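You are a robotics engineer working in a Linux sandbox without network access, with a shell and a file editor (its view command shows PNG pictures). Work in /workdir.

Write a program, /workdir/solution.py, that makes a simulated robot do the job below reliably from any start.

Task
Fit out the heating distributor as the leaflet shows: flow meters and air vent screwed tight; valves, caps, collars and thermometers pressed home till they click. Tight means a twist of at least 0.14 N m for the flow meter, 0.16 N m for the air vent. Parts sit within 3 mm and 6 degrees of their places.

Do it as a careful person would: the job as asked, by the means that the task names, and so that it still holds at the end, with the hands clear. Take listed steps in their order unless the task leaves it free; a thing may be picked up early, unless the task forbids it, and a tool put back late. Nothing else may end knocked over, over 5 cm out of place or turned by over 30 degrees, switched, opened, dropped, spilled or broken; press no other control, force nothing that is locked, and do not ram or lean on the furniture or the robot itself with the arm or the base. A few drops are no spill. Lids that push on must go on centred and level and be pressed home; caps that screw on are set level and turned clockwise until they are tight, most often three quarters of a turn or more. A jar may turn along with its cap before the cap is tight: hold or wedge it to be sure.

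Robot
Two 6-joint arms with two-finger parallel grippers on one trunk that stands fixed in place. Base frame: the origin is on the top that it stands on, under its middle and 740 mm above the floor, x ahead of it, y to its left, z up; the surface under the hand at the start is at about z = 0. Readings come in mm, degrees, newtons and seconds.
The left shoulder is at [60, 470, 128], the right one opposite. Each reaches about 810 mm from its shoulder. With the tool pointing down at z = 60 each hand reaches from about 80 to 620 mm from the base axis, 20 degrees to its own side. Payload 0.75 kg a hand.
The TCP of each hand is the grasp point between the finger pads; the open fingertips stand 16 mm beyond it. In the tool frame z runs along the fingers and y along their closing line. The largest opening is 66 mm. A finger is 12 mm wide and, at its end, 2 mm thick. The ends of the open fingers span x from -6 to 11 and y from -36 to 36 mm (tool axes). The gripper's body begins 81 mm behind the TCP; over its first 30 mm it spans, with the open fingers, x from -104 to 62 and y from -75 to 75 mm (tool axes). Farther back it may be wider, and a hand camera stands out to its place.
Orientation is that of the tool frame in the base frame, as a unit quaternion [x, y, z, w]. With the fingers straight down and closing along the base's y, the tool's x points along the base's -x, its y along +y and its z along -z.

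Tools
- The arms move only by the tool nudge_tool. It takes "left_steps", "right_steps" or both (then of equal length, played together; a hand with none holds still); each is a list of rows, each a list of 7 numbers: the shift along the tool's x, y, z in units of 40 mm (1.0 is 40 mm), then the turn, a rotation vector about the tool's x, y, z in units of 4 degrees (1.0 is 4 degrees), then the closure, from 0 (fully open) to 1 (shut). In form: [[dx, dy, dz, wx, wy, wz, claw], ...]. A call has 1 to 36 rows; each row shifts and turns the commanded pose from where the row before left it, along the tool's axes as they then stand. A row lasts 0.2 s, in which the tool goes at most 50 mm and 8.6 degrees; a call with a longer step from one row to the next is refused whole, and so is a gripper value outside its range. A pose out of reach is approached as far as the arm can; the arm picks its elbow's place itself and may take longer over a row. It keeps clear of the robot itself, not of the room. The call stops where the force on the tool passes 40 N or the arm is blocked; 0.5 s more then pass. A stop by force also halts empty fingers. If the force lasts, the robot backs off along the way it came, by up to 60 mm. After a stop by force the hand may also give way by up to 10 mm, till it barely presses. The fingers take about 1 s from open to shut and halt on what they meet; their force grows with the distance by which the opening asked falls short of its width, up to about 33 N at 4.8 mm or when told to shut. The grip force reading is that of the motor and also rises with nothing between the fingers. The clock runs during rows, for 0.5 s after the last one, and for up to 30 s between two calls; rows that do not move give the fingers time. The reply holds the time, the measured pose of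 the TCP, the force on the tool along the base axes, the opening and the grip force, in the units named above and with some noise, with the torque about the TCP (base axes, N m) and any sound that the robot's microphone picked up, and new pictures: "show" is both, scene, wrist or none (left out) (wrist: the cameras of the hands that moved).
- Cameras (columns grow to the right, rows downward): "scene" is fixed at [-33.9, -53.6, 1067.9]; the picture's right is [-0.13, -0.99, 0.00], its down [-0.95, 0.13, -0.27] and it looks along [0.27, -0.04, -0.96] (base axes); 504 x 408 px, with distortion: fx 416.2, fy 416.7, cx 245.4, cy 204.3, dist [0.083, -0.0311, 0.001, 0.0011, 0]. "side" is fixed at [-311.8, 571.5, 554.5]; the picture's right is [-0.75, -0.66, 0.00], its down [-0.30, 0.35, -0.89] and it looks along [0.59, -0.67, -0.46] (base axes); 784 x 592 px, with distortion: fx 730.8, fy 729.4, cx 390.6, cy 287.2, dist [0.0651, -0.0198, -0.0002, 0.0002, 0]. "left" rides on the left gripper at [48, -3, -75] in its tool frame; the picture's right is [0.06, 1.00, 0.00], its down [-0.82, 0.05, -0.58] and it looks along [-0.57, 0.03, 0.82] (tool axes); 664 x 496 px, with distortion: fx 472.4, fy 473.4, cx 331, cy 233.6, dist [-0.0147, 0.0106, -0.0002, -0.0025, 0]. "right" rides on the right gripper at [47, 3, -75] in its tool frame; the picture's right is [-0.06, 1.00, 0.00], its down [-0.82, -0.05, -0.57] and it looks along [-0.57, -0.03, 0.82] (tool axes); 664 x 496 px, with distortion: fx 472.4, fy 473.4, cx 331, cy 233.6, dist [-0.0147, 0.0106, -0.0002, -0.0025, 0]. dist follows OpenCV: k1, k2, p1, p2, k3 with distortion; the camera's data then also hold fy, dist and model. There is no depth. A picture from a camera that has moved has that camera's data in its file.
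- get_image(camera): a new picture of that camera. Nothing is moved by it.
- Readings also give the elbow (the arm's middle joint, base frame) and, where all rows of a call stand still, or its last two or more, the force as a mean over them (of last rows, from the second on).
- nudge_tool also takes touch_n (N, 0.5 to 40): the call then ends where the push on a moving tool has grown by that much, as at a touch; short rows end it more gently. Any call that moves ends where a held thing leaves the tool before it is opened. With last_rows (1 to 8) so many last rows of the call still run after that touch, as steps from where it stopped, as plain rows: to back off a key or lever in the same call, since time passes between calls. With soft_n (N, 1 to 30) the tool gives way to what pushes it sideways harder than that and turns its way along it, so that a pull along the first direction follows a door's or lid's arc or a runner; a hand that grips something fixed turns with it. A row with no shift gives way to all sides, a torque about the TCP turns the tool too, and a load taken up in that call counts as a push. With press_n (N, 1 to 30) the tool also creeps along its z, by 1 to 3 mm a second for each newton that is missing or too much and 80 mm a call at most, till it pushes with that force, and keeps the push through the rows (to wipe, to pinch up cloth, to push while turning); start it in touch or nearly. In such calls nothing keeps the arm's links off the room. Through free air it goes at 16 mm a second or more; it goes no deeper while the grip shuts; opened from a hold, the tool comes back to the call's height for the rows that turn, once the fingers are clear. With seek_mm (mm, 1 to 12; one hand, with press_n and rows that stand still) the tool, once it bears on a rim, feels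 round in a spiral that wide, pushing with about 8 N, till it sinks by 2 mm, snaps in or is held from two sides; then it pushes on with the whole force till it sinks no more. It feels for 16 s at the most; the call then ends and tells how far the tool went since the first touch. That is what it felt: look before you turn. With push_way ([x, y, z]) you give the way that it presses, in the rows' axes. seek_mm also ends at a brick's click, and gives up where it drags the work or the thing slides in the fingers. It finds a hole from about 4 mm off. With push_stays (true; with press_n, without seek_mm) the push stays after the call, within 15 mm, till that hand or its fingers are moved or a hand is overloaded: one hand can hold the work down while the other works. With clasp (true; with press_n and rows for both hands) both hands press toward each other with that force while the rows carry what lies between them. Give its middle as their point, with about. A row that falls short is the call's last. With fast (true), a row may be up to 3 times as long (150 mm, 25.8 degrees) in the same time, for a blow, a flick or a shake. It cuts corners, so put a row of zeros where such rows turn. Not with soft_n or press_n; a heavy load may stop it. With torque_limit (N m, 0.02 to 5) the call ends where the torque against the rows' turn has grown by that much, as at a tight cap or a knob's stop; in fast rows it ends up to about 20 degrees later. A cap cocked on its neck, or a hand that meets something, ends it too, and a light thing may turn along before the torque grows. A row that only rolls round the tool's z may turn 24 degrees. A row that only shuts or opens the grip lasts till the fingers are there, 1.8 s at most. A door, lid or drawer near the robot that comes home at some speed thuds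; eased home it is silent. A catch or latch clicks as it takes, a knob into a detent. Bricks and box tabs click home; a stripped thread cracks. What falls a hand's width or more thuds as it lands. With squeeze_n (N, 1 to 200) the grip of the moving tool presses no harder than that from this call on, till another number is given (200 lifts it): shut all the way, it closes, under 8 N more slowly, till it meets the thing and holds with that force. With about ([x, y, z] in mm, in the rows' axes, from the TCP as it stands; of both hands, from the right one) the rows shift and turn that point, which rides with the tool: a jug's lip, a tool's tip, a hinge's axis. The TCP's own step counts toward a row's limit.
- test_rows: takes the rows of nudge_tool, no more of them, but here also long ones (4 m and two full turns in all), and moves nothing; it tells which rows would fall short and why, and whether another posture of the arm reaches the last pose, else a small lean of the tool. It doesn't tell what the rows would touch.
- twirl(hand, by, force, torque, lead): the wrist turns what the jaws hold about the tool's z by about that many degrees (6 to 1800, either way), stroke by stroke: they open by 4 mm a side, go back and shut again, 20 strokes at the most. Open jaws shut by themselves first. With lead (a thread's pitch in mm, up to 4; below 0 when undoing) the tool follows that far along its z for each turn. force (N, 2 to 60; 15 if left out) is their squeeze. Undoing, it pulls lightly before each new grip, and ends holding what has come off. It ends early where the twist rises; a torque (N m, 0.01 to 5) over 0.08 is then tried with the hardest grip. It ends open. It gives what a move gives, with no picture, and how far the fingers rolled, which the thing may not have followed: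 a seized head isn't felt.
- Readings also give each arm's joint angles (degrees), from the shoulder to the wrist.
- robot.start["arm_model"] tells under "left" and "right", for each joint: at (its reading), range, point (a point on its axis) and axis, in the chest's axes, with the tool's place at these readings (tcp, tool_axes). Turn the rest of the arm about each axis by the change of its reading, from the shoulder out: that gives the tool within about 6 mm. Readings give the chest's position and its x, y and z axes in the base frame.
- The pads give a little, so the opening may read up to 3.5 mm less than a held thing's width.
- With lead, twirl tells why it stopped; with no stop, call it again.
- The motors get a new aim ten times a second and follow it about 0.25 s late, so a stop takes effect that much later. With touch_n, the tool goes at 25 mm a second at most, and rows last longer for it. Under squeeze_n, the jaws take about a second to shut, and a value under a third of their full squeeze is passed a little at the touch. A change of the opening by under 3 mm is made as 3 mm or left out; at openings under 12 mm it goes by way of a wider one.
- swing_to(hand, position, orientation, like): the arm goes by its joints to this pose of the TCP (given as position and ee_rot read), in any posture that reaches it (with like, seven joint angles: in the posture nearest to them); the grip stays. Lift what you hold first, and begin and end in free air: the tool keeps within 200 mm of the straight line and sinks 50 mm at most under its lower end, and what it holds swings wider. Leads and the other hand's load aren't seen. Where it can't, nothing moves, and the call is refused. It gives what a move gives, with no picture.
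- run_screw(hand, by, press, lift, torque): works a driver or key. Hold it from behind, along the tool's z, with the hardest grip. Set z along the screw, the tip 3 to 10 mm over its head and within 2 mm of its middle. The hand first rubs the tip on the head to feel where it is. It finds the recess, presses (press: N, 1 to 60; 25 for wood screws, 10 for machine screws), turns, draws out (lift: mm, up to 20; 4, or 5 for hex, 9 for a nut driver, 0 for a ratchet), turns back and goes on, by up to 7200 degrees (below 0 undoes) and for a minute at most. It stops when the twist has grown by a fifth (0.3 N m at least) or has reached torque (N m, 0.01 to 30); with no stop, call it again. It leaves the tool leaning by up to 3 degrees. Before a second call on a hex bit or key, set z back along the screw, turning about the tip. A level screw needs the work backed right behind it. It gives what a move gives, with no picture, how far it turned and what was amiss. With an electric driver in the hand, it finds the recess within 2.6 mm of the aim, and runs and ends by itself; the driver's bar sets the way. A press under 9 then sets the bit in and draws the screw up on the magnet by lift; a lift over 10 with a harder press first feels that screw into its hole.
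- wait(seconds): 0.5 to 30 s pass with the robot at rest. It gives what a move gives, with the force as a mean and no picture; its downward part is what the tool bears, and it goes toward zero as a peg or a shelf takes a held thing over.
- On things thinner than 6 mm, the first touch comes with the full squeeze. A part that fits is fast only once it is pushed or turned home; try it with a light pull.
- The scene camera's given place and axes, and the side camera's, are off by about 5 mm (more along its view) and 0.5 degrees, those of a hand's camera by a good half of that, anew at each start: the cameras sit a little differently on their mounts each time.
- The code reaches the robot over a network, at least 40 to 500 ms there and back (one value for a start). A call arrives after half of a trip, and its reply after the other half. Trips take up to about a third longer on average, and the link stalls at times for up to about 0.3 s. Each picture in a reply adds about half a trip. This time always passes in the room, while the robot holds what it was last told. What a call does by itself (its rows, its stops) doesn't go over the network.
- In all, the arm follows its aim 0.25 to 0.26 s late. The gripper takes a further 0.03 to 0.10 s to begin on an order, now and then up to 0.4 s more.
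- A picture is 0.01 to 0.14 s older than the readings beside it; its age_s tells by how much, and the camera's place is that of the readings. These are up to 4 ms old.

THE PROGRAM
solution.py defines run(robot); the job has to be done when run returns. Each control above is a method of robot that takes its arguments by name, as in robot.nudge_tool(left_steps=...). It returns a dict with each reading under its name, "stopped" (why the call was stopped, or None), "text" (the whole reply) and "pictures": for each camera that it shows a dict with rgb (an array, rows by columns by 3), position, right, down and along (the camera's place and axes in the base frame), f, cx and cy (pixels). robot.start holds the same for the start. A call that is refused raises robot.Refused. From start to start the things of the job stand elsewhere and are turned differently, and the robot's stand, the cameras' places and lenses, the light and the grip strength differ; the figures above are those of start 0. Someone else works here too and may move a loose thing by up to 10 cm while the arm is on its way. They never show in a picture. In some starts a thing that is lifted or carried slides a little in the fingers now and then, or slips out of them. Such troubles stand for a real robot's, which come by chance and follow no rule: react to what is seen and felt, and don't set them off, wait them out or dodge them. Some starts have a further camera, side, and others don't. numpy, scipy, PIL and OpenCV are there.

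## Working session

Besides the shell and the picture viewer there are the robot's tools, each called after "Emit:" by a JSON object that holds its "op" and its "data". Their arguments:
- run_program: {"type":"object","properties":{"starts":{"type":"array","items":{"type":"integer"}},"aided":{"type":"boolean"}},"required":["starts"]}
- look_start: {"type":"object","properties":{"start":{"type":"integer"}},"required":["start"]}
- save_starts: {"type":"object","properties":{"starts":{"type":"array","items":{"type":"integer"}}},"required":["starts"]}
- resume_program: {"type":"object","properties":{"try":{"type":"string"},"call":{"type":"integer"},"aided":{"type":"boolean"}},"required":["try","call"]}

Start 0 reads:
time_s: 0.0
left_position: [311.7, 168.7, 255.6]
left_ee_rot: [0.001, 1.0, 0.005, -0.004]
left_contact_force: [0.0, 0.3, -0.3]
left_moment: [-0.03, 0.03, 0.0]
left_finger_gap: 65.9
left_grasp_force: 0.1
left_joint angles: [50.1, 7.3, 0.0, 75.5, 0.0, 97.9, 50.0]
left_elbow: [122.0, 395.0, 418.0]
right_position: [272.0, -99.7, 284.7]
right_ee_rot: [-0.001, 1.0, -0.006, -0.003]
right_contact_force: [-0.4, 0.5, 0.3]
right_moment: [0.03, 0.0, 0.0]
right_finger_gap: 65.9
right_grasp_force: 0.0
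right_joint angles: [60.2, 16.4, 0.0, 57.1, 0.0, 107.3, 60.1]
right_elbow: [129.7, -347.0, 399.0]
chest position: [0.0, 0.1, 128.0]
chest axes: [[1.0, -0.0002, 0.0], [0.0002, 1.0, 0.0], [0.0, 0.0, 1.0]]
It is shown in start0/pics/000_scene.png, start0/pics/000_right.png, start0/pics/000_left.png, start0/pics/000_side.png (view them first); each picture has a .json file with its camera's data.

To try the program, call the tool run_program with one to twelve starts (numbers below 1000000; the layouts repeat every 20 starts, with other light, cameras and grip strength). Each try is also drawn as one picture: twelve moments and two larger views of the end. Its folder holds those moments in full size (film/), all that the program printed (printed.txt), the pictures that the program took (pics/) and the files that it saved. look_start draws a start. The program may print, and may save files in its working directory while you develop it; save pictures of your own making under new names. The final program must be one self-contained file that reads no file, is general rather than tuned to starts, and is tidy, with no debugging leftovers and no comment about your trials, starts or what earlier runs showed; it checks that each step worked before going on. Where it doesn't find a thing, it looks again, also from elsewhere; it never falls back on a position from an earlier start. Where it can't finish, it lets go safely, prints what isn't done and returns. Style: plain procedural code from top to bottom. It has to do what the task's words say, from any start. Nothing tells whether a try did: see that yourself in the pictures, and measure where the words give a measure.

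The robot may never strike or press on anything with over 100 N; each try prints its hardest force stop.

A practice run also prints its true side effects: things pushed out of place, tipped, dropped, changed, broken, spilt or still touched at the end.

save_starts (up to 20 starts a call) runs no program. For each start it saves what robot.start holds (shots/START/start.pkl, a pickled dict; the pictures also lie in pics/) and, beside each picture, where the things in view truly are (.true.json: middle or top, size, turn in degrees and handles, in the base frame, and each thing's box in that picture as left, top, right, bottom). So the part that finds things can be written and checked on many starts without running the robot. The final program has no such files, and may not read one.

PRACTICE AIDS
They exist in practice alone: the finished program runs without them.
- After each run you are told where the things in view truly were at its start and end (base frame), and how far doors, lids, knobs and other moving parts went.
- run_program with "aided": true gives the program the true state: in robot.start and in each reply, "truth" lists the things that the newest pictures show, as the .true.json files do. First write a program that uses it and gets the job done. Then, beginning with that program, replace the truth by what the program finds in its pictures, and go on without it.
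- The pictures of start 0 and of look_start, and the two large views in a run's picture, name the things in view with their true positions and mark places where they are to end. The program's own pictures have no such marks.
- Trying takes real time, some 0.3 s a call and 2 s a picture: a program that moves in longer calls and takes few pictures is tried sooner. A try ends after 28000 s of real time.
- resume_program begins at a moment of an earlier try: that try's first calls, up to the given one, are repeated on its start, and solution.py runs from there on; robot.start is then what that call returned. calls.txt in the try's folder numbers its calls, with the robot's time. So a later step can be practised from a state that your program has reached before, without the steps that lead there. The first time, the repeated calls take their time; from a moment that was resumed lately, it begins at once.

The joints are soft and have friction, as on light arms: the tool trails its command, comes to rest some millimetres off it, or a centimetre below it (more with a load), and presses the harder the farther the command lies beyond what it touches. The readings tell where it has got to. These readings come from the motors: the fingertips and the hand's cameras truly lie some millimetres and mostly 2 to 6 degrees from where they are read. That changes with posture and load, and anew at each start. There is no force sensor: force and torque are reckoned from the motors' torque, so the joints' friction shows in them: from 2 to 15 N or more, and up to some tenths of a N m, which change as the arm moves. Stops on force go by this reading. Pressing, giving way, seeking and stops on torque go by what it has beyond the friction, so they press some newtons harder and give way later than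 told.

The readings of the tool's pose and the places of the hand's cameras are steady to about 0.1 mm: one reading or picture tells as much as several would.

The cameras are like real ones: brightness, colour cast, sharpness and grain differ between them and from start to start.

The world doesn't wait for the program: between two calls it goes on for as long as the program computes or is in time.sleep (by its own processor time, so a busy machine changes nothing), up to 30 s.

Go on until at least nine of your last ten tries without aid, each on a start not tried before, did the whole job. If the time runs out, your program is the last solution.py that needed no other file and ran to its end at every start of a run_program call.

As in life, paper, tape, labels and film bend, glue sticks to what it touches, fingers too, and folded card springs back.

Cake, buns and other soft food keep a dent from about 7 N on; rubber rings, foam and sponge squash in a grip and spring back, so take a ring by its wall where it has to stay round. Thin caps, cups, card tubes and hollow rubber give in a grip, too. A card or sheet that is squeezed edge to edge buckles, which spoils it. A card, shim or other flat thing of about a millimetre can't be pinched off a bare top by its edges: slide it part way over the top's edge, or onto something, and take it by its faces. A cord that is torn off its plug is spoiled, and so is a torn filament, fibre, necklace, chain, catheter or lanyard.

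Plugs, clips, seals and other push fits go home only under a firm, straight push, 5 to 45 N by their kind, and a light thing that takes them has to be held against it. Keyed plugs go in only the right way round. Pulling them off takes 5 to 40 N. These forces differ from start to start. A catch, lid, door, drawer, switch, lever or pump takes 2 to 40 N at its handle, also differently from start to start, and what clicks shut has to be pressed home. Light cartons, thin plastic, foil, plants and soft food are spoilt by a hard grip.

```bash
cd /workdir; ls -laR . | head -50; cat start0/pics/*.json | head -150; nproc; free -g; python3 -c "import numpy, scipy, cv2, PIL; print(numpy.__version__, scipy.__version__, cv2.__version__, PIL.__version__)"; pip list 2>/dev/null
```

```text
.:
total 16
drwxr-xr-x  4 agent agent 4096 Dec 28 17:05 .
drwxr-xr-x 22 root  root  4096 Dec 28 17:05 ..
drwxr-xr-x  2 agent agent 4096 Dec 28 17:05 pics
drwxr-xr-x  3 agent agent 4096 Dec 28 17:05 start0

./pics:
total 8
drwxr-xr-x 2 agent agent 4096 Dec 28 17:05 .
drwxr-xr-x 4 agent agent 4096 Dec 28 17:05 ..

./start0:
total 12
drwxr-xr-x 3 agent agent 4096 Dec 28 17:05 .
drwxr-xr-x 4 agent agent 4096 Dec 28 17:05 ..
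drwxr-xr-x 2 agent agent 4096 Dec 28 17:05 pics

./start0/pics:
total 1860
drwxr-xr-x 2 agent agent   4096 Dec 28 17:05 .
drwxr-xr-x 3 agent agent   4096 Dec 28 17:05 ..
-rw-r--r-- 1 agent agent    273 Jan  1  1970 000_left.json
-rw-r--r-- 1 agent agent 496282 Jan  1  1970 000_left.png
-rw-r--r-- 1 agent agent    276 Jan  1  1970 000_right.json
-rw-r--r-- 1 agent agent 471313 Jan  1  1970 000_right.png
-rw-r--r-- 1 agent agent    273 Jan  1  1970 000_scene.json
-rw-r--r-- 1 agent agent 285850 Jan  1  1970 000_scene.png
-rw-r--r-- 1 agent agent    275 Jan  1  1970 000_side.json
-rw-r--r-- 1 agent agent 617887 Jan  1  1970 000_side.png
{"position": [264.5, 165.0, 331.6], "right": [-0.0572, 0.9984, 0.0103], "down": [0.821, 0.0412, 0.5695], "along": [0.5681, 0.041, -0.8219], "f": 472.4, "cx": 331.0, "cy": 233.6, "fy": 473.4, "dist": [-0.0147, 0.0106, -0.0002, -0.0025, 0], "model": "radial", "age_s": 0.017}{"position": [225.0, -95.8, 360.4], "right": [0.0595, 0.9981, -0.0119], "down": [0.8202, -0.0422, 0.5705], "along": [0.569, -0.0437, -0.8212], "f": 472.4, "cx": 331.0, "cy": 233.6, "fy": 473.4, "dist": [-0.0147, 0.0106, -0.0002, -0.0025, 0], "model": "radial", "age_s": 0.039}{"position": [-33.9, -53.6, 1067.9], "right": [-0.1322, -0.9912, 0.0], "down": [-0.9531, 0.1271, -0.2747], "along": [0.2723, -0.0363, -0.9615], "f": 416.2, "cx": 245.4, "cy": 204.3, "fy": 416.7, "dist": [0.083, -0.0311, 0.001, 0.0011, 0], "model": "radial", "age_s": 0.103}{"position": [-311.8, 571.5, 554.5], "right": [-0.7504, -0.661, 0.0], "down": [-0.3049, 0.3461, -0.8873], "along": [0.5865, -0.6658, -0.4612], "f": 730.8, "cx": 390.6, "cy": 287.2, "fy": 729.4, "dist": [0.0651, -0.0198, -0.0002, 0.0002, 0], "model": "radial", "age_s": 0.066}2
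               total        used        free      shared  buff/cache   available
Mem:               3           0           3           0           0           3
Swap:              0           0           0
2.3.5 1.16.1 4.12.0 12.3.0
```

View /workdir/start0/pics/000_scene.png

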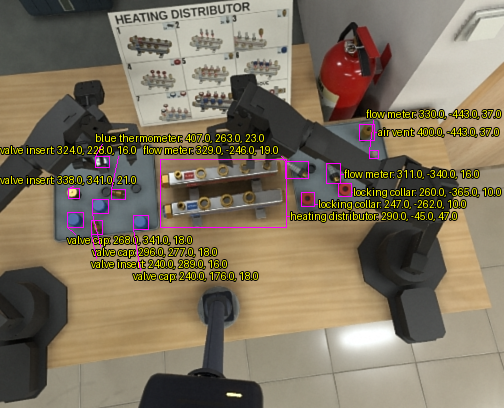

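View /workdir/start0/pics/000_side.png

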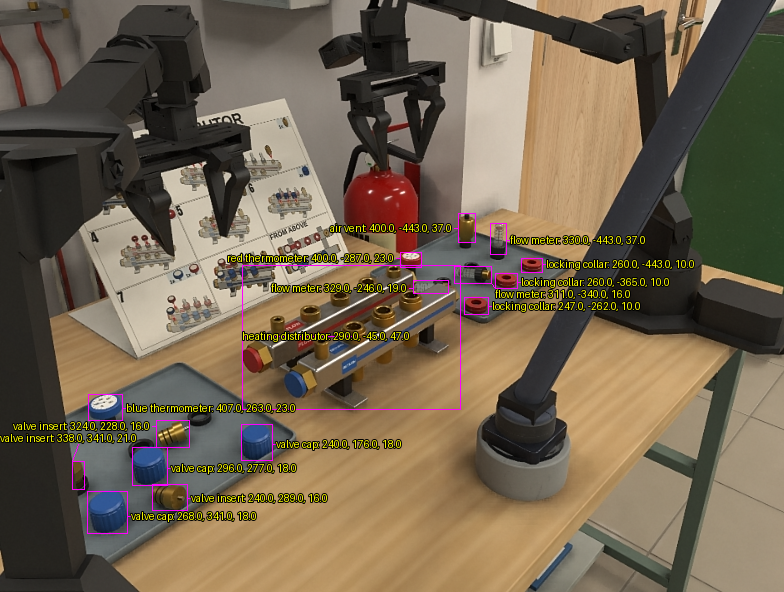

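View /workdir/start0/pics/000_left.png

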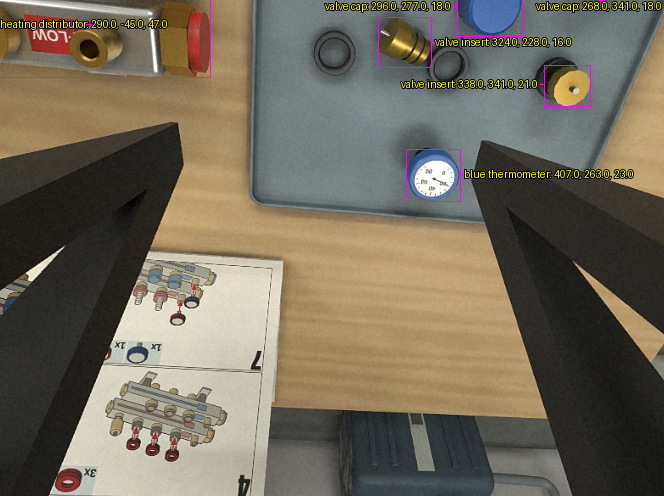

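View /workdir/start0/pics/000_right.png

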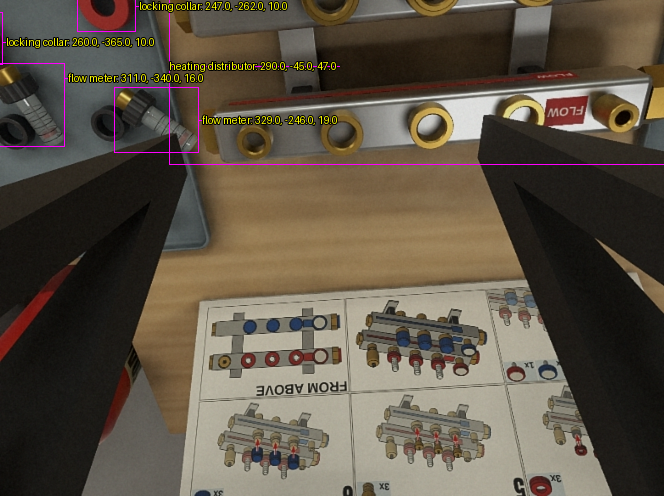

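Emit:
{"op": "save_starts", "data": {"starts": [0,1,2,3,4,5,6,7,8,9,10,11,12,13,14,15,16,17,18,19]}}

```text
shots/0: start.pkl, pics/000_scene.true.json, pics/000_right.true.json, pics/000_left.true.json, pics/000_side.true.json
shots/1: start.pkl, pics/000_scene.true.json, pics/000_right.true.json, pics/000_left.true.json, pics/000_side.true.json
shots/2: start.pkl, pics/000_scene.true.json, pics/000_right.true.json, pics/000_left.true.json, pics/000_side.true.json
shots/3: start.pkl, pics/000_scene.true.json, pics/000_right.true.json, pics/000_left.true.json, pics/000_side.true.json
shots/4: start.pkl, pics/000_scene.true.json, pics/000_right.true.json, pics/000_left.true.json, pics/000_side.true.json
shots/5: start.pkl, pics/000_scene.true.json, pics/000_right.true.json, pics/000_left.true.json, pics/000_side.true.json
shots/6: start.pkl, pics/000_scene.true.json, pics/000_right.true.json, pics/000_left.true.json, pics/000_side.true.json
shots/7: start.pkl, pics/000_scene.true.json, pics/000_right.true.json, pics/000_left.true.json, pics/000_side.true.json
shots/8: start.pkl, pics/000_scene.true.json, pics/000_right.true.json, pics/000_left.true.json, pics/000_side.true.json
shots/9: start.pkl, pics/000_scene.true.json, pics/000_right.true.json, pics/000_left.true.json, pics/000_side.true.json
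shots/10: start.pkl, pics/000_scene.true.json, pics/000_right.true.json, pics/000_left.true.json, pics/000_side.true.json
shots/11: start.pkl, pics/000_scene.true.json, pics/000_right.true.json, pics/000_left.true.json, pics/000_side.true.json
shots/12: start.pkl, pics/000_scene.true.json, pics/000_right.true.json, pics/000_left.true.json, pics/000_side.true.json
shots/13: start.pkl, pics/000_scene.true.json, pics/000_right.true.json, pics/000_left.true.json, pics/000_side.true.json
shots/14: start.pkl, pics/000_scene.true.json, pics/000_right.true.json, pics/000_left.true.json, pics/000_side.true.json
shots/15: start.pkl, pics/000_scene.true.json, pics/000_right.true.json, pics/000_left.true.json, pics/000_side.true.json
shots/16: start.pkl, pics/000_scene.true.json, pics/000_right.true.json, pics/000_left.true.json, pics/000_side.true.json
shots/17: start.pkl, pics/000_scene.true.json, pics/000_right.true.json, pics/000_left.true.json, pics/000_side.true.json
shots/18: start.pkl, pics/000_scene.true.json, pics/000_right.true.json, pics/000_left.true.json, pics/000_side.true.json
shots/19: start.pkl, pics/000_scene.true.json, pics/000_right.true.json, pics/000_left.true.json, pics/000_side.true.json
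```

```bash
cd /workdir; ls -R shots/0; python3 -c "
import pickle, json
s=pickle.load(open('shots/0/start.pkl','rb'))
for k,v in s.items():
    if k=='pictures':
        for c,p in v.items():
            print(c,{a:(b.shape if a=='rgb' else b) for a,b in p.items()})
    else: print(k,repr(v))
"; for c in scene side left right; do echo; echo $c; cat shots/0/pics/000_$c.true.json; done
```

```text
shots/0:
pics
start.pkl

shots/0/pics:
000_left.json
000_left.png
000_left.true.json
000_right.json
000_right.png
000_right.true.json
000_scene.json
000_scene.png
000_scene.true.json
000_side.json
000_side.png
000_side.true.json
stopped None
text 'time_s: 0.0\nleft_position: [311.7, 168.7, 255.6]\nleft_ee_rot: [0.001, 1.0, 0.005, -0.004]\nleft_contact_force: [0.0, 0.3, -0.3]\nleft_moment: [-0.03, 0.03, 0.0]\nleft_finger_gap: 65.9\nleft_grasp_force: 0.1\nleft_joint angles: [50.1, 7.3, 0.0, 75.5, 0.0, 97.9, 50.0]\nleft_elbow: [122.0, 395.0, 418.0]\nright_position: [272.0, -99.7, 284.7]\nright_ee_rot: [-0.001, 1.0, -0.006, -0.003]\nright_contact_force: [-0.4, 0.5, 0.3]\nright_moment: [0.03, 0.0, 0.0]\nright_finger_gap: 65.9\nright_grasp_force: 0.0\nright_joint angles: [60.2, 16.4, 0.0, 57.1, 0.0, 107.3, 60.1]\nright_elbow: [129.7, -347.0, 399.0]\nchest position: [0.0, 0.1, 128.0]\nchest axes: [[1.0, -0.0002, 0.0], [0.0002, 1.0, 0.0], [0.0, 0.0, 1.0]]'
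time_s 0.0
left_position [311.7, 168.7, 255.6]
left_ee_rot [0.001, 1.0, 0.005, -0.004]
left_contact_force [0.0, 0.3, -0.3]
left_moment [-0.03, 0.03, 0.0]
left_finger_gap 65.9
left_grasp_force 0.1
left_joint angles [50.1, 7.3, 0.0, 75.5, 0.0, 97.9, 50.0]
left_elbow [122.0, 395.0, 418.0]
right_position [272.0, -99.7, 284.7]
right_ee_rot [-0.001, 1.0, -0.006, -0.003]
right_contact_force [-0.4, 0.5, 0.3]
right_moment [0.03, 0.0, 0.0]
right_finger_gap 65.9
right_grasp_force 0.0
right_joint angles [60.2, 16.4, 0.0, 57.1, 0.0, 107.3, 60.1]
right_elbow [129.7, -347.0, 399.0]
chest position [0.0, 0.1, 128.0]
chest axes [[1.0, -0.0002, 0.0], [0.0002, 1.0, 0.0], [0.0, 0.0, 1.0]]
scene {'position': array([ -33.9,  -53.6, 1067.9]), 'right': array([-0.1322, -0.9912,  0.    ]), 'down': array([-0.9531,  0.1271, -0.2747]), 'along': array([ 0.2723, -0.0363, -0.9615]), 'f': 416.2, 'cx': 245.4, 'cy': 204.3, 'fy': 416.7, 'dist': array([ 0.083 , -0.0311,  0.001 ,  0.0011,  0.    ]), 'model': 'radial', 'age_s': 0.103, 'rgb': (408, 504, 3)}
right {'position': array([225. , -95.8, 360.4]), 'right': array([ 0.0595,  0.9981, -0.0119]), 'down': array([ 0.8202, -0.0422,  0.5705]), 'along': array([ 0.569 , -0.0437, -0.8212]), 'f': 472.4, 'cx': 331.0, 'cy': 233.6, 'fy': 473.4, 'dist': array([-0.0147,  0.0106, -0.0002, -0.0025,  0.    ]), 'model': 'radial', 'age_s': 0.039, 'rgb': (496, 664, 3)}
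left {'position': array([264.5, 165. , 331.6]), 'right': array([-0.0572,  0.9984,  0.0103]), 'down': array([0.821 , 0.0412, 0.5695]), 'along': array([ 0.5681,  0.041 , -0.8219]), 'f': 472.4, 'cx': 331.0, 'cy': 233.6, 'fy': 473.4, 'dist': array([-0.0147,  0.0106, -0.0002, -0.0025,  0.    ]), 'model': 'radial', 'age_s': 0.017, 'rgb': (496, 664, 3)}
side {'position': array([-311.8,  571.5,  554.5]), 'right': array([-0.7504, -0.661 ,  0.    ]), 'down': array([-0.3049,  0.3461, -0.8873]), 'along': array([ 0.5865, -0.6658, -0.4612]), 'f': 730.8, 'cx': 390.6, 'cy': 287.2, 'fy': 729.4, 'dist': array([ 0.0651, -0.0198, -0.0002,  0.0002,  0.    ]), 'model': 'radial', 'age_s': 0.066, 'rgb': (592, 784, 3)}
arm_model {'left': {'at': [50.15, 7.33, 0.01, 75.51, -0.02, 97.88, 50.02], 'range': [[-175.0, 175.0], [-104.0, 70.0], [0.0, 0.0], [2.0, 178.0], [-175.0, 175.0], [-105.0, 126.0], [-175.0, 175.0]], 'point': [[60.0, 470.0, -48.0], [60.0, 470.0, 0.0], [60.0, 470.0, 0.0], [122.4, 395.3, 290.0], [249.5, 243.0, 314.9], [313.1, 166.8, 327.4], [312.3, 167.8, 222.7]], 'axis': [[0.0, 0.0, -1.0], [0.7677, 0.6408, 0.0], [0.0, 0.0, 0.0], [0.7677, 0.6408, 0.0], [-0.6358, 0.7617, -0.1247], [0.7676, 0.6409, 0.0004], [0.0077, -0.0098, 0.9999]], 'slides': [False, False, False, False, False, False, False], 'tcp': [311.7, 168.8, 127.7], 'tool_axes': [[-1.0, 0.0013, 0.0069], [0.0014, 1.0, 0.0098], [-0.0069, 0.0098, -0.9999]]}, 'right': {'at': [60.19, 16.4, 0.0, 57.06, -0.02, 107.3, 60.06], 'range': [[-175.0, 175.0], [-104.0, 70.0], [0.0, 0.0], [2.0, 178.0], [-175.0, 175.0], [-105.0, 126.0], [-175.0, 175.0]], 'point': [[60.0, -470.0, -48.0], [60.0, -470.0, 0.0], [60.0, -470.0, 0.0], [130.5, -346.9, 271.0], [225.8, -180.6, 328.0], [273.5, -97.4, 356.4], [272.8, -98.6, 251.7]], 'axis': [[0.0, 0.0, 1.0], [-0.8677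, 0.4971, 0.0], [0.0, 0.0, 0.0], [-0.8677, 0.4971, 0.0], [0.4765, 0.8318, 0.2847], [-0.8677, 0.4971, -0.0003], [-0.0063, -0.0116, -0.9999]], 'slides': [False, False, False, False, False, False, False], 'tcp': [272.3, -99.7, 156.7], 'tool_axes': [[-1.0, -0.0014, 0.0056], [-0.0015, 0.9999, -0.0116], [-0.0055, -0.0116, -0.9999]]}}

scene
{"time_s": 0.0, "things": [{"name": "heating distributor", "centre": [290.0, -45.0, 47.0], "size": [308.0, 155.0, 94.0], "yaw": -90.0, "tilt": 0, "foot_top_z": [0.0, 94.0], "box": [160, 159, 286, 227]}, {"name": "valve insert", "centre": [338.0, 341.0, 21.0], "size": [24.0, 24.0, 34.0], "yaw": -90.0, "tilt": 0, "foot_top_z": [4.0, 38.0], "box": [68, 188, 79, 198]}, {"name": "valve cap", "centre": [268.0, 341.0, 18.0], "size": [32.0, 32.0, 27.0], "yaw": -90.0, "tilt": 0, "foot_top_z": [4.0, 31.0], "box": [67, 212, 83, 227]}, {"name": "flow meter", "centre": [329.0, -246.0, 19.0], "size": [27.0, 27.0, 62.0], "yaw": -121.0, "tilt": 87, "foot_top_z": [3.0, 34.0], "box": [285, 161, 308, 178]}, {"name": "locking collar", "centre": [247.0, -262.0, 10.0], "size": [33.0, 33.0, 12.0], "yaw": 167.0, "tilt": 0, "foot_top_z": [4.0, 16.0], "box": [301, 192, 314, 206]}, {"name": "valve insert", "centre": [324.0, 228.0, 16.0], "size": [24.0, 24.0, 34.0], "yaw": 68.0, "tilt": 81, "foot_top_z": [1.0, 30.0], "box": [111, 189, 125, 199]}, {"name": "valve cap", "centre": [296.0, 277.0, 18.0], "size": [32.0, 32.0, 27.0], "yaw": 148.0, "tilt": 0, "foot_top_z": [4.0, 31.0], "box": [92, 199, 108, 213]}, {"name": "flow meter", "centre": [311.0, -340.0, 16.0], "size": [27.0, 27.0, 62.0], "yaw": -42.0, "tilt": 99, "foot_top_z": [-5.0, 36.0], "box": [326, 163, 340, 183]}, {"name": "locking collar", "centre": [260.0, -365.0, 10.0], "size": [33.0, 33.0, 12.0], "yaw": -90.0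, "tilt": 0, "foot_top_z": [4.0, 16.0], "box": [338, 183, 351, 196]}, {"name": "valve insert", "centre": [240.0, 289.0, 16.0], "size": [24.0, 24.0, 34.0], "yaw": 19.0, "tilt": 81, "foot_top_z": [1.0, 30.0], "box": [91, 220, 102, 234]}, {"name": "valve cap", "centre": [240.0, 176.0, 18.0], "size": [32.0, 32.0, 27.0], "yaw": 161.0, "tilt": 0, "foot_top_z": [4.0, 31.0], "box": [133, 215, 148, 229]}, {"name": "flow meter", "centre": [330.0, -443.0, 37.0], "size": [27.0, 27.0, 62.0], "yaw": -90.0, "tilt": 0, "foot_top_z": [6.0, 68.0], "box": [369, 150, 378, 158]}, {"name": "locking collar", "centre": [260.0, -443.0, 10.0], "size": [33.0, 33.0, 12.0], "yaw": -90.0, "tilt": 0, "foot_top_z": [4.0, 16.0]}, {"name": "air vent", "centre": [400.0, -443.0, 37.0], "size": [30.0, 30.0, 61.0], "yaw": -90.0, "tilt": 0, "foot_top_z": [6.0, 67.0], "box": [359, 124, 374, 140]}, {"name": "red thermometer", "centre": [400.0, -287.0, 23.0], "size": [36.0, 36.0, 33.0], "yaw": -90.0, "tilt": 0, "foot_top_z": [6.0, 39.0]}, {"name": "blue thermometer", "centre": [407.0, 263.0, 23.0], "size": [36.0, 36.0, 33.0], "yaw": -90.0, "tilt": 0, "foot_top_z": [6.0, 39.0], "box": [95, 156, 109, 167]}]}
side
{"time_s": 0.0, "things": [{"name": "heating distributor", "centre": [290.0, -45.0, 47.0], "size": [308.0, 155.0, 94.0], "yaw": -90.0, "tilt": 0, "foot_top_z": [0.0, 94.0], "box": [242, 265, 460, 409]}, {"name": "valve insert", "centre": [338.0, 341.0, 21.0], "size": [24.0, 24.0, 34.0], "yaw": -90.0, "tilt": 0, "foot_top_z": [4.0, 38.0], "box": [72, 461, 84, 489]}, {"name": "valve cap", "centre": [268.0, 341.0, 18.0], "size": [32.0, 32.0, 27.0], "yaw": -90.0, "tilt": 0, "foot_top_z": [4.0, 31.0], "box": [87, 491, 127, 533]}, {"name": "flow meter", "centre": [329.0, -246.0, 19.0], "size": [27.0, 27.0, 62.0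], "yaw": -121.0, "tilt": 87, "foot_top_z": [3.0, 34.0], "box": [413, 280, 448, 293]}, {"name": "locking collar", "centre": [247.0, -262.0, 10.0], "size": [33.0, 33.0, 12.0], "yaw": 167.0, "tilt": 0, "foot_top_z": [4.0, 16.0], "box": [464, 297, 488, 314]}, {"name": "valve insert", "centre": [324.0, 228.0, 16.0], "size": [24.0, 24.0, 34.0], "yaw": 68.0, "tilt": 81, "foot_top_z": [1.0, 30.0], "box": [156, 420, 189, 447]}, {"name": "valve cap", "centre": [296.0, 277.0, 18.0], "size": [32.0, 32.0, 27.0], "yaw": 148.0, "tilt": 0, "foot_top_z": [4.0, 31.0], "box": [132, 447, 167, 485]}, {"name": "flow meter", "centre": [311.0, -340.0, 16.0], "size": [27.0, 27.0, 62.0], "yaw": -42.0, "tilt": 99, "foot_top_z": [-5.0, 36.0], "box": [454, 266, 491, 283]}, {"name": "locking collar", "centre": [260.0, -365.0, 10.0], "size": [33.0, 33.0, 12.0], "yaw": -90.0, "tilt": 0, "foot_top_z": [4.0, 16.0], "box": [495, 273, 517, 288]}, {"name": "valve insert", "centre": [240.0, 289.0, 16.0], "size": [24.0, 24.0, 34.0], "yaw": 19.0, "tilt": 81, "foot_top_z": [1.0, 30.0], "box": [152, 484, 187, 510]}, {"name": "valve cap", "centre": [240.0, 176.0, 18.0], "size": [32.0, 32.0, 27.0], "yaw": 161.0, "tilt": 0, "foot_top_z": [4.0, 31.0], "box": [241, 424, 272, 460]}, {"name": "flow meter", "centre": [330.0, -443.0, 37.0], "size": [27.0, 27.0, 62.0], "yaw": -90.0, "tilt": 0, "foot_top_z": [6.0, 68.0], "box": [490, 223, 506, 254]}, {"name": "locking collar", "centre": [260.0, -443.0, 10.0], "size": [33.0, 33.0, 12.0], "yaw": -90.0, "tilt": 0, "foot_top_z": [4.0, 16.0], "box": [521, 258, 542, 272]}, {"name": "air vent", "centre": [400.0, -443.0, 37.0], "size": [30.0, 30.0, 61.0], "yaw": -90.0, "tilt": 0, "foot_top_z": [6.0, 67.0], "box": [458, 213, 475, 242]}, {"name": "red thermometer", "centre": [400.0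, -287.0, 23.0], "size": [36.0, 36.0, 33.0], "yaw": -90.0, "tilt": 0, "foot_top_z": [6.0, 39.0], "box": [400, 252, 421, 267]}, {"name": "blue thermometer", "centre": [407.0, 263.0, 23.0], "size": [36.0, 36.0, 33.0], "yaw": -90.0, "tilt": 0, "foot_top_z": [6.0, 39.0], "box": [88, 394, 122, 420]}]}
left
{"time_s": 0.0, "things": [{"name": "heating distributor", "centre": [290.0, -45.0, 47.0], "size": [308.0, 155.0, 94.0], "yaw": -90.0, "tilt": 0, "foot_top_z": [0.0, 94.0], "box": [-23, -32, 210, 77]}, {"name": "valve insert", "centre": [338.0, 341.0, 21.0], "size": [24.0, 24.0, 34.0], "yaw": -90.0, "tilt": 0, "foot_top_z": [4.0, 38.0], "box": [544, 65, 590, 106]}, {"name": "valve cap", "centre": [268.0, 341.0, 18.0], "size": [32.0, 32.0, 27.0], "yaw": -90.0, "tilt": 0, "foot_top_z": [4.0, 31.0], "box": [568, -30, 641, -3]}, {"name": "flow meter", "centre": [329.0, -246.0, 19.0], "size": [27.0, 27.0, 62.0], "yaw": -121.0, "tilt": 87, "foot_top_z": [3.0, 34.0]}, {"name": "locking collar", "centre": [247.0, -262.0, 10.0], "size": [33.0, 33.0, 12.0], "yaw": 167.0, "tilt": 0, "foot_top_z": [4.0, 16.0]}, {"name": "valve insert", "centre": [324.0, 228.0, 16.0], "size": [24.0, 24.0, 34.0], "yaw": 68.0, "tilt": 81, "foot_top_z": [1.0, 30.0], "box": [378, 17, 431, 67]}, {"name": "valve cap", "centre": [296.0, 277.0, 18.0], "size": [32.0, 32.0, 27.0], "yaw": 148.0, "tilt": 0, "foot_top_z": [4.0, 31.0], "box": [457, -27, 522, 36]}, {"name": "flow meter", "centre": [311.0, -340.0, 16.0], "size": [27.0, 27.0, 62.0], "yaw": -42.0, "tilt": 99, "foot_top_z": [-5.0, 36.0]}, {"name": "locking collar", "centre": [260.0, -365.0, 10.0], "size": [33.0, 33.0, 12.0], "yaw": -90.0, "tilt": 0, "foot_top_z": [4.0, 16.0]}, {"name": "valve insert", "centre": [240.0, 289.0, 16.0], "size": [24.0, 24.0, 34.0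], "yaw": 19.0, "tilt": 81, "foot_top_z": [1.0, 30.0]}, {"name": "valve cap", "centre": [240.0, 176.0, 18.0], "size": [32.0, 32.0, 27.0], "yaw": 161.0, "tilt": 0, "foot_top_z": [4.0, 31.0]}, {"name": "flow meter", "centre": [330.0, -443.0, 37.0], "size": [27.0, 27.0, 62.0], "yaw": -90.0, "tilt": 0, "foot_top_z": [6.0, 68.0]}, {"name": "locking collar", "centre": [260.0, -443.0, 10.0], "size": [33.0, 33.0, 12.0], "yaw": -90.0, "tilt": 0, "foot_top_z": [4.0, 16.0]}, {"name": "air vent", "centre": [400.0, -443.0, 37.0], "size": [30.0, 30.0, 61.0], "yaw": -90.0, "tilt": 0, "foot_top_z": [6.0, 67.0]}, {"name": "red thermometer", "centre": [400.0, -287.0, 23.0], "size": [36.0, 36.0, 33.0], "yaw": -90.0, "tilt": 0, "foot_top_z": [6.0, 39.0]}, {"name": "blue thermometer", "centre": [407.0, 263.0, 23.0], "size": [36.0, 36.0, 33.0], "yaw": -90.0, "tilt": 0, "foot_top_z": [6.0, 39.0], "box": [406, 149, 460, 201]}]}
right
{"time_s": 0.0, "things": [{"name": "heating distributor", "centre": [290.0, -45.0, 47.0], "size": [308.0, 155.0, 94.0], "yaw": -90.0, "tilt": 0, "foot_top_z": [0.0, 94.0], "box": [169, -31, 680, 164]}, {"name": "valve insert", "centre": [338.0, 341.0, 21.0], "size": [24.0, 24.0, 34.0], "yaw": -90.0, "tilt": 0, "foot_top_z": [4.0, 38.0]}, {"name": "valve cap", "centre": [268.0, 341.0, 18.0], "size": [32.0, 32.0, 27.0], "yaw": -90.0, "tilt": 0, "foot_top_z": [4.0, 31.0]}, {"name": "flow meter", "centre": [329.0, -246.0, 19.0], "size": [27.0, 27.0, 62.0], "yaw": -121.0, "tilt": 87, "foot_top_z": [3.0, 34.0], "box": [114, 87, 198, 152]}, {"name": "locking collar", "centre": [247.0, -262.0, 10.0], "size": [33.0, 33.0, 12.0], "yaw": 167.0, "tilt": 0, "foot_top_z": [4.0, 16.0], "box": [77, -25, 135, 31]}, {"name": "valve insert", "centre": [324.0, 228.0, 16.0], "size": [24.0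, 24.0, 34.0], "yaw": 68.0, "tilt": 81, "foot_top_z": [1.0, 30.0]}, {"name": "valve cap", "centre": [296.0, 277.0, 18.0], "size": [32.0, 32.0, 27.0], "yaw": 148.0, "tilt": 0, "foot_top_z": [4.0, 31.0]}, {"name": "flow meter", "centre": [311.0, -340.0, 16.0], "size": [27.0, 27.0, 62.0], "yaw": -42.0, "tilt": 99, "foot_top_z": [-5.0, 36.0], "box": [-9, 63, 64, 146]}, {"name": "locking collar", "centre": [260.0, -365.0, 10.0], "size": [33.0, 33.0, 12.0], "yaw": -90.0, "tilt": 0, "foot_top_z": [4.0, 16.0], "box": [-22, 12, 2, 64]}, {"name": "valve insert", "centre": [240.0, 289.0, 16.0], "size": [24.0, 24.0, 34.0], "yaw": 19.0, "tilt": 81, "foot_top_z": [1.0, 30.0]}, {"name": "valve cap", "centre": [240.0, 176.0, 18.0], "size": [32.0, 32.0, 27.0], "yaw": 161.0, "tilt": 0, "foot_top_z": [4.0, 31.0]}, {"name": "flow meter", "centre": [330.0, -443.0, 37.0], "size": [27.0, 27.0, 62.0], "yaw": -90.0, "tilt": 0, "foot_top_z": [6.0, 68.0]}, {"name": "locking collar", "centre": [260.0, -443.0, 10.0], "size": [33.0, 33.0, 12.0], "yaw": -90.0, "tilt": 0, "foot_top_z": [4.0, 16.0]}, {"name": "air vent", "centre": [400.0, -443.0, 37.0], "size": [30.0, 30.0, 61.0], "yaw": -90.0, "tilt": 0, "foot_top_z": [6.0, 67.0]}, {"name": "red thermometer", "centre": [400.0, -287.0, 23.0], "size": [36.0, 36.0, 33.0], "yaw": -90.0, "tilt": 0, "foot_top_z": [6.0, 39.0]}, {"name": "blue thermometer", "centre": [407.0, 263.0, 23.0], "size": [36.0, 36.0, 33.0], "yaw": -90.0, "tilt": 0, "foot_top_z": [6.0, 39.0]}]}
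```

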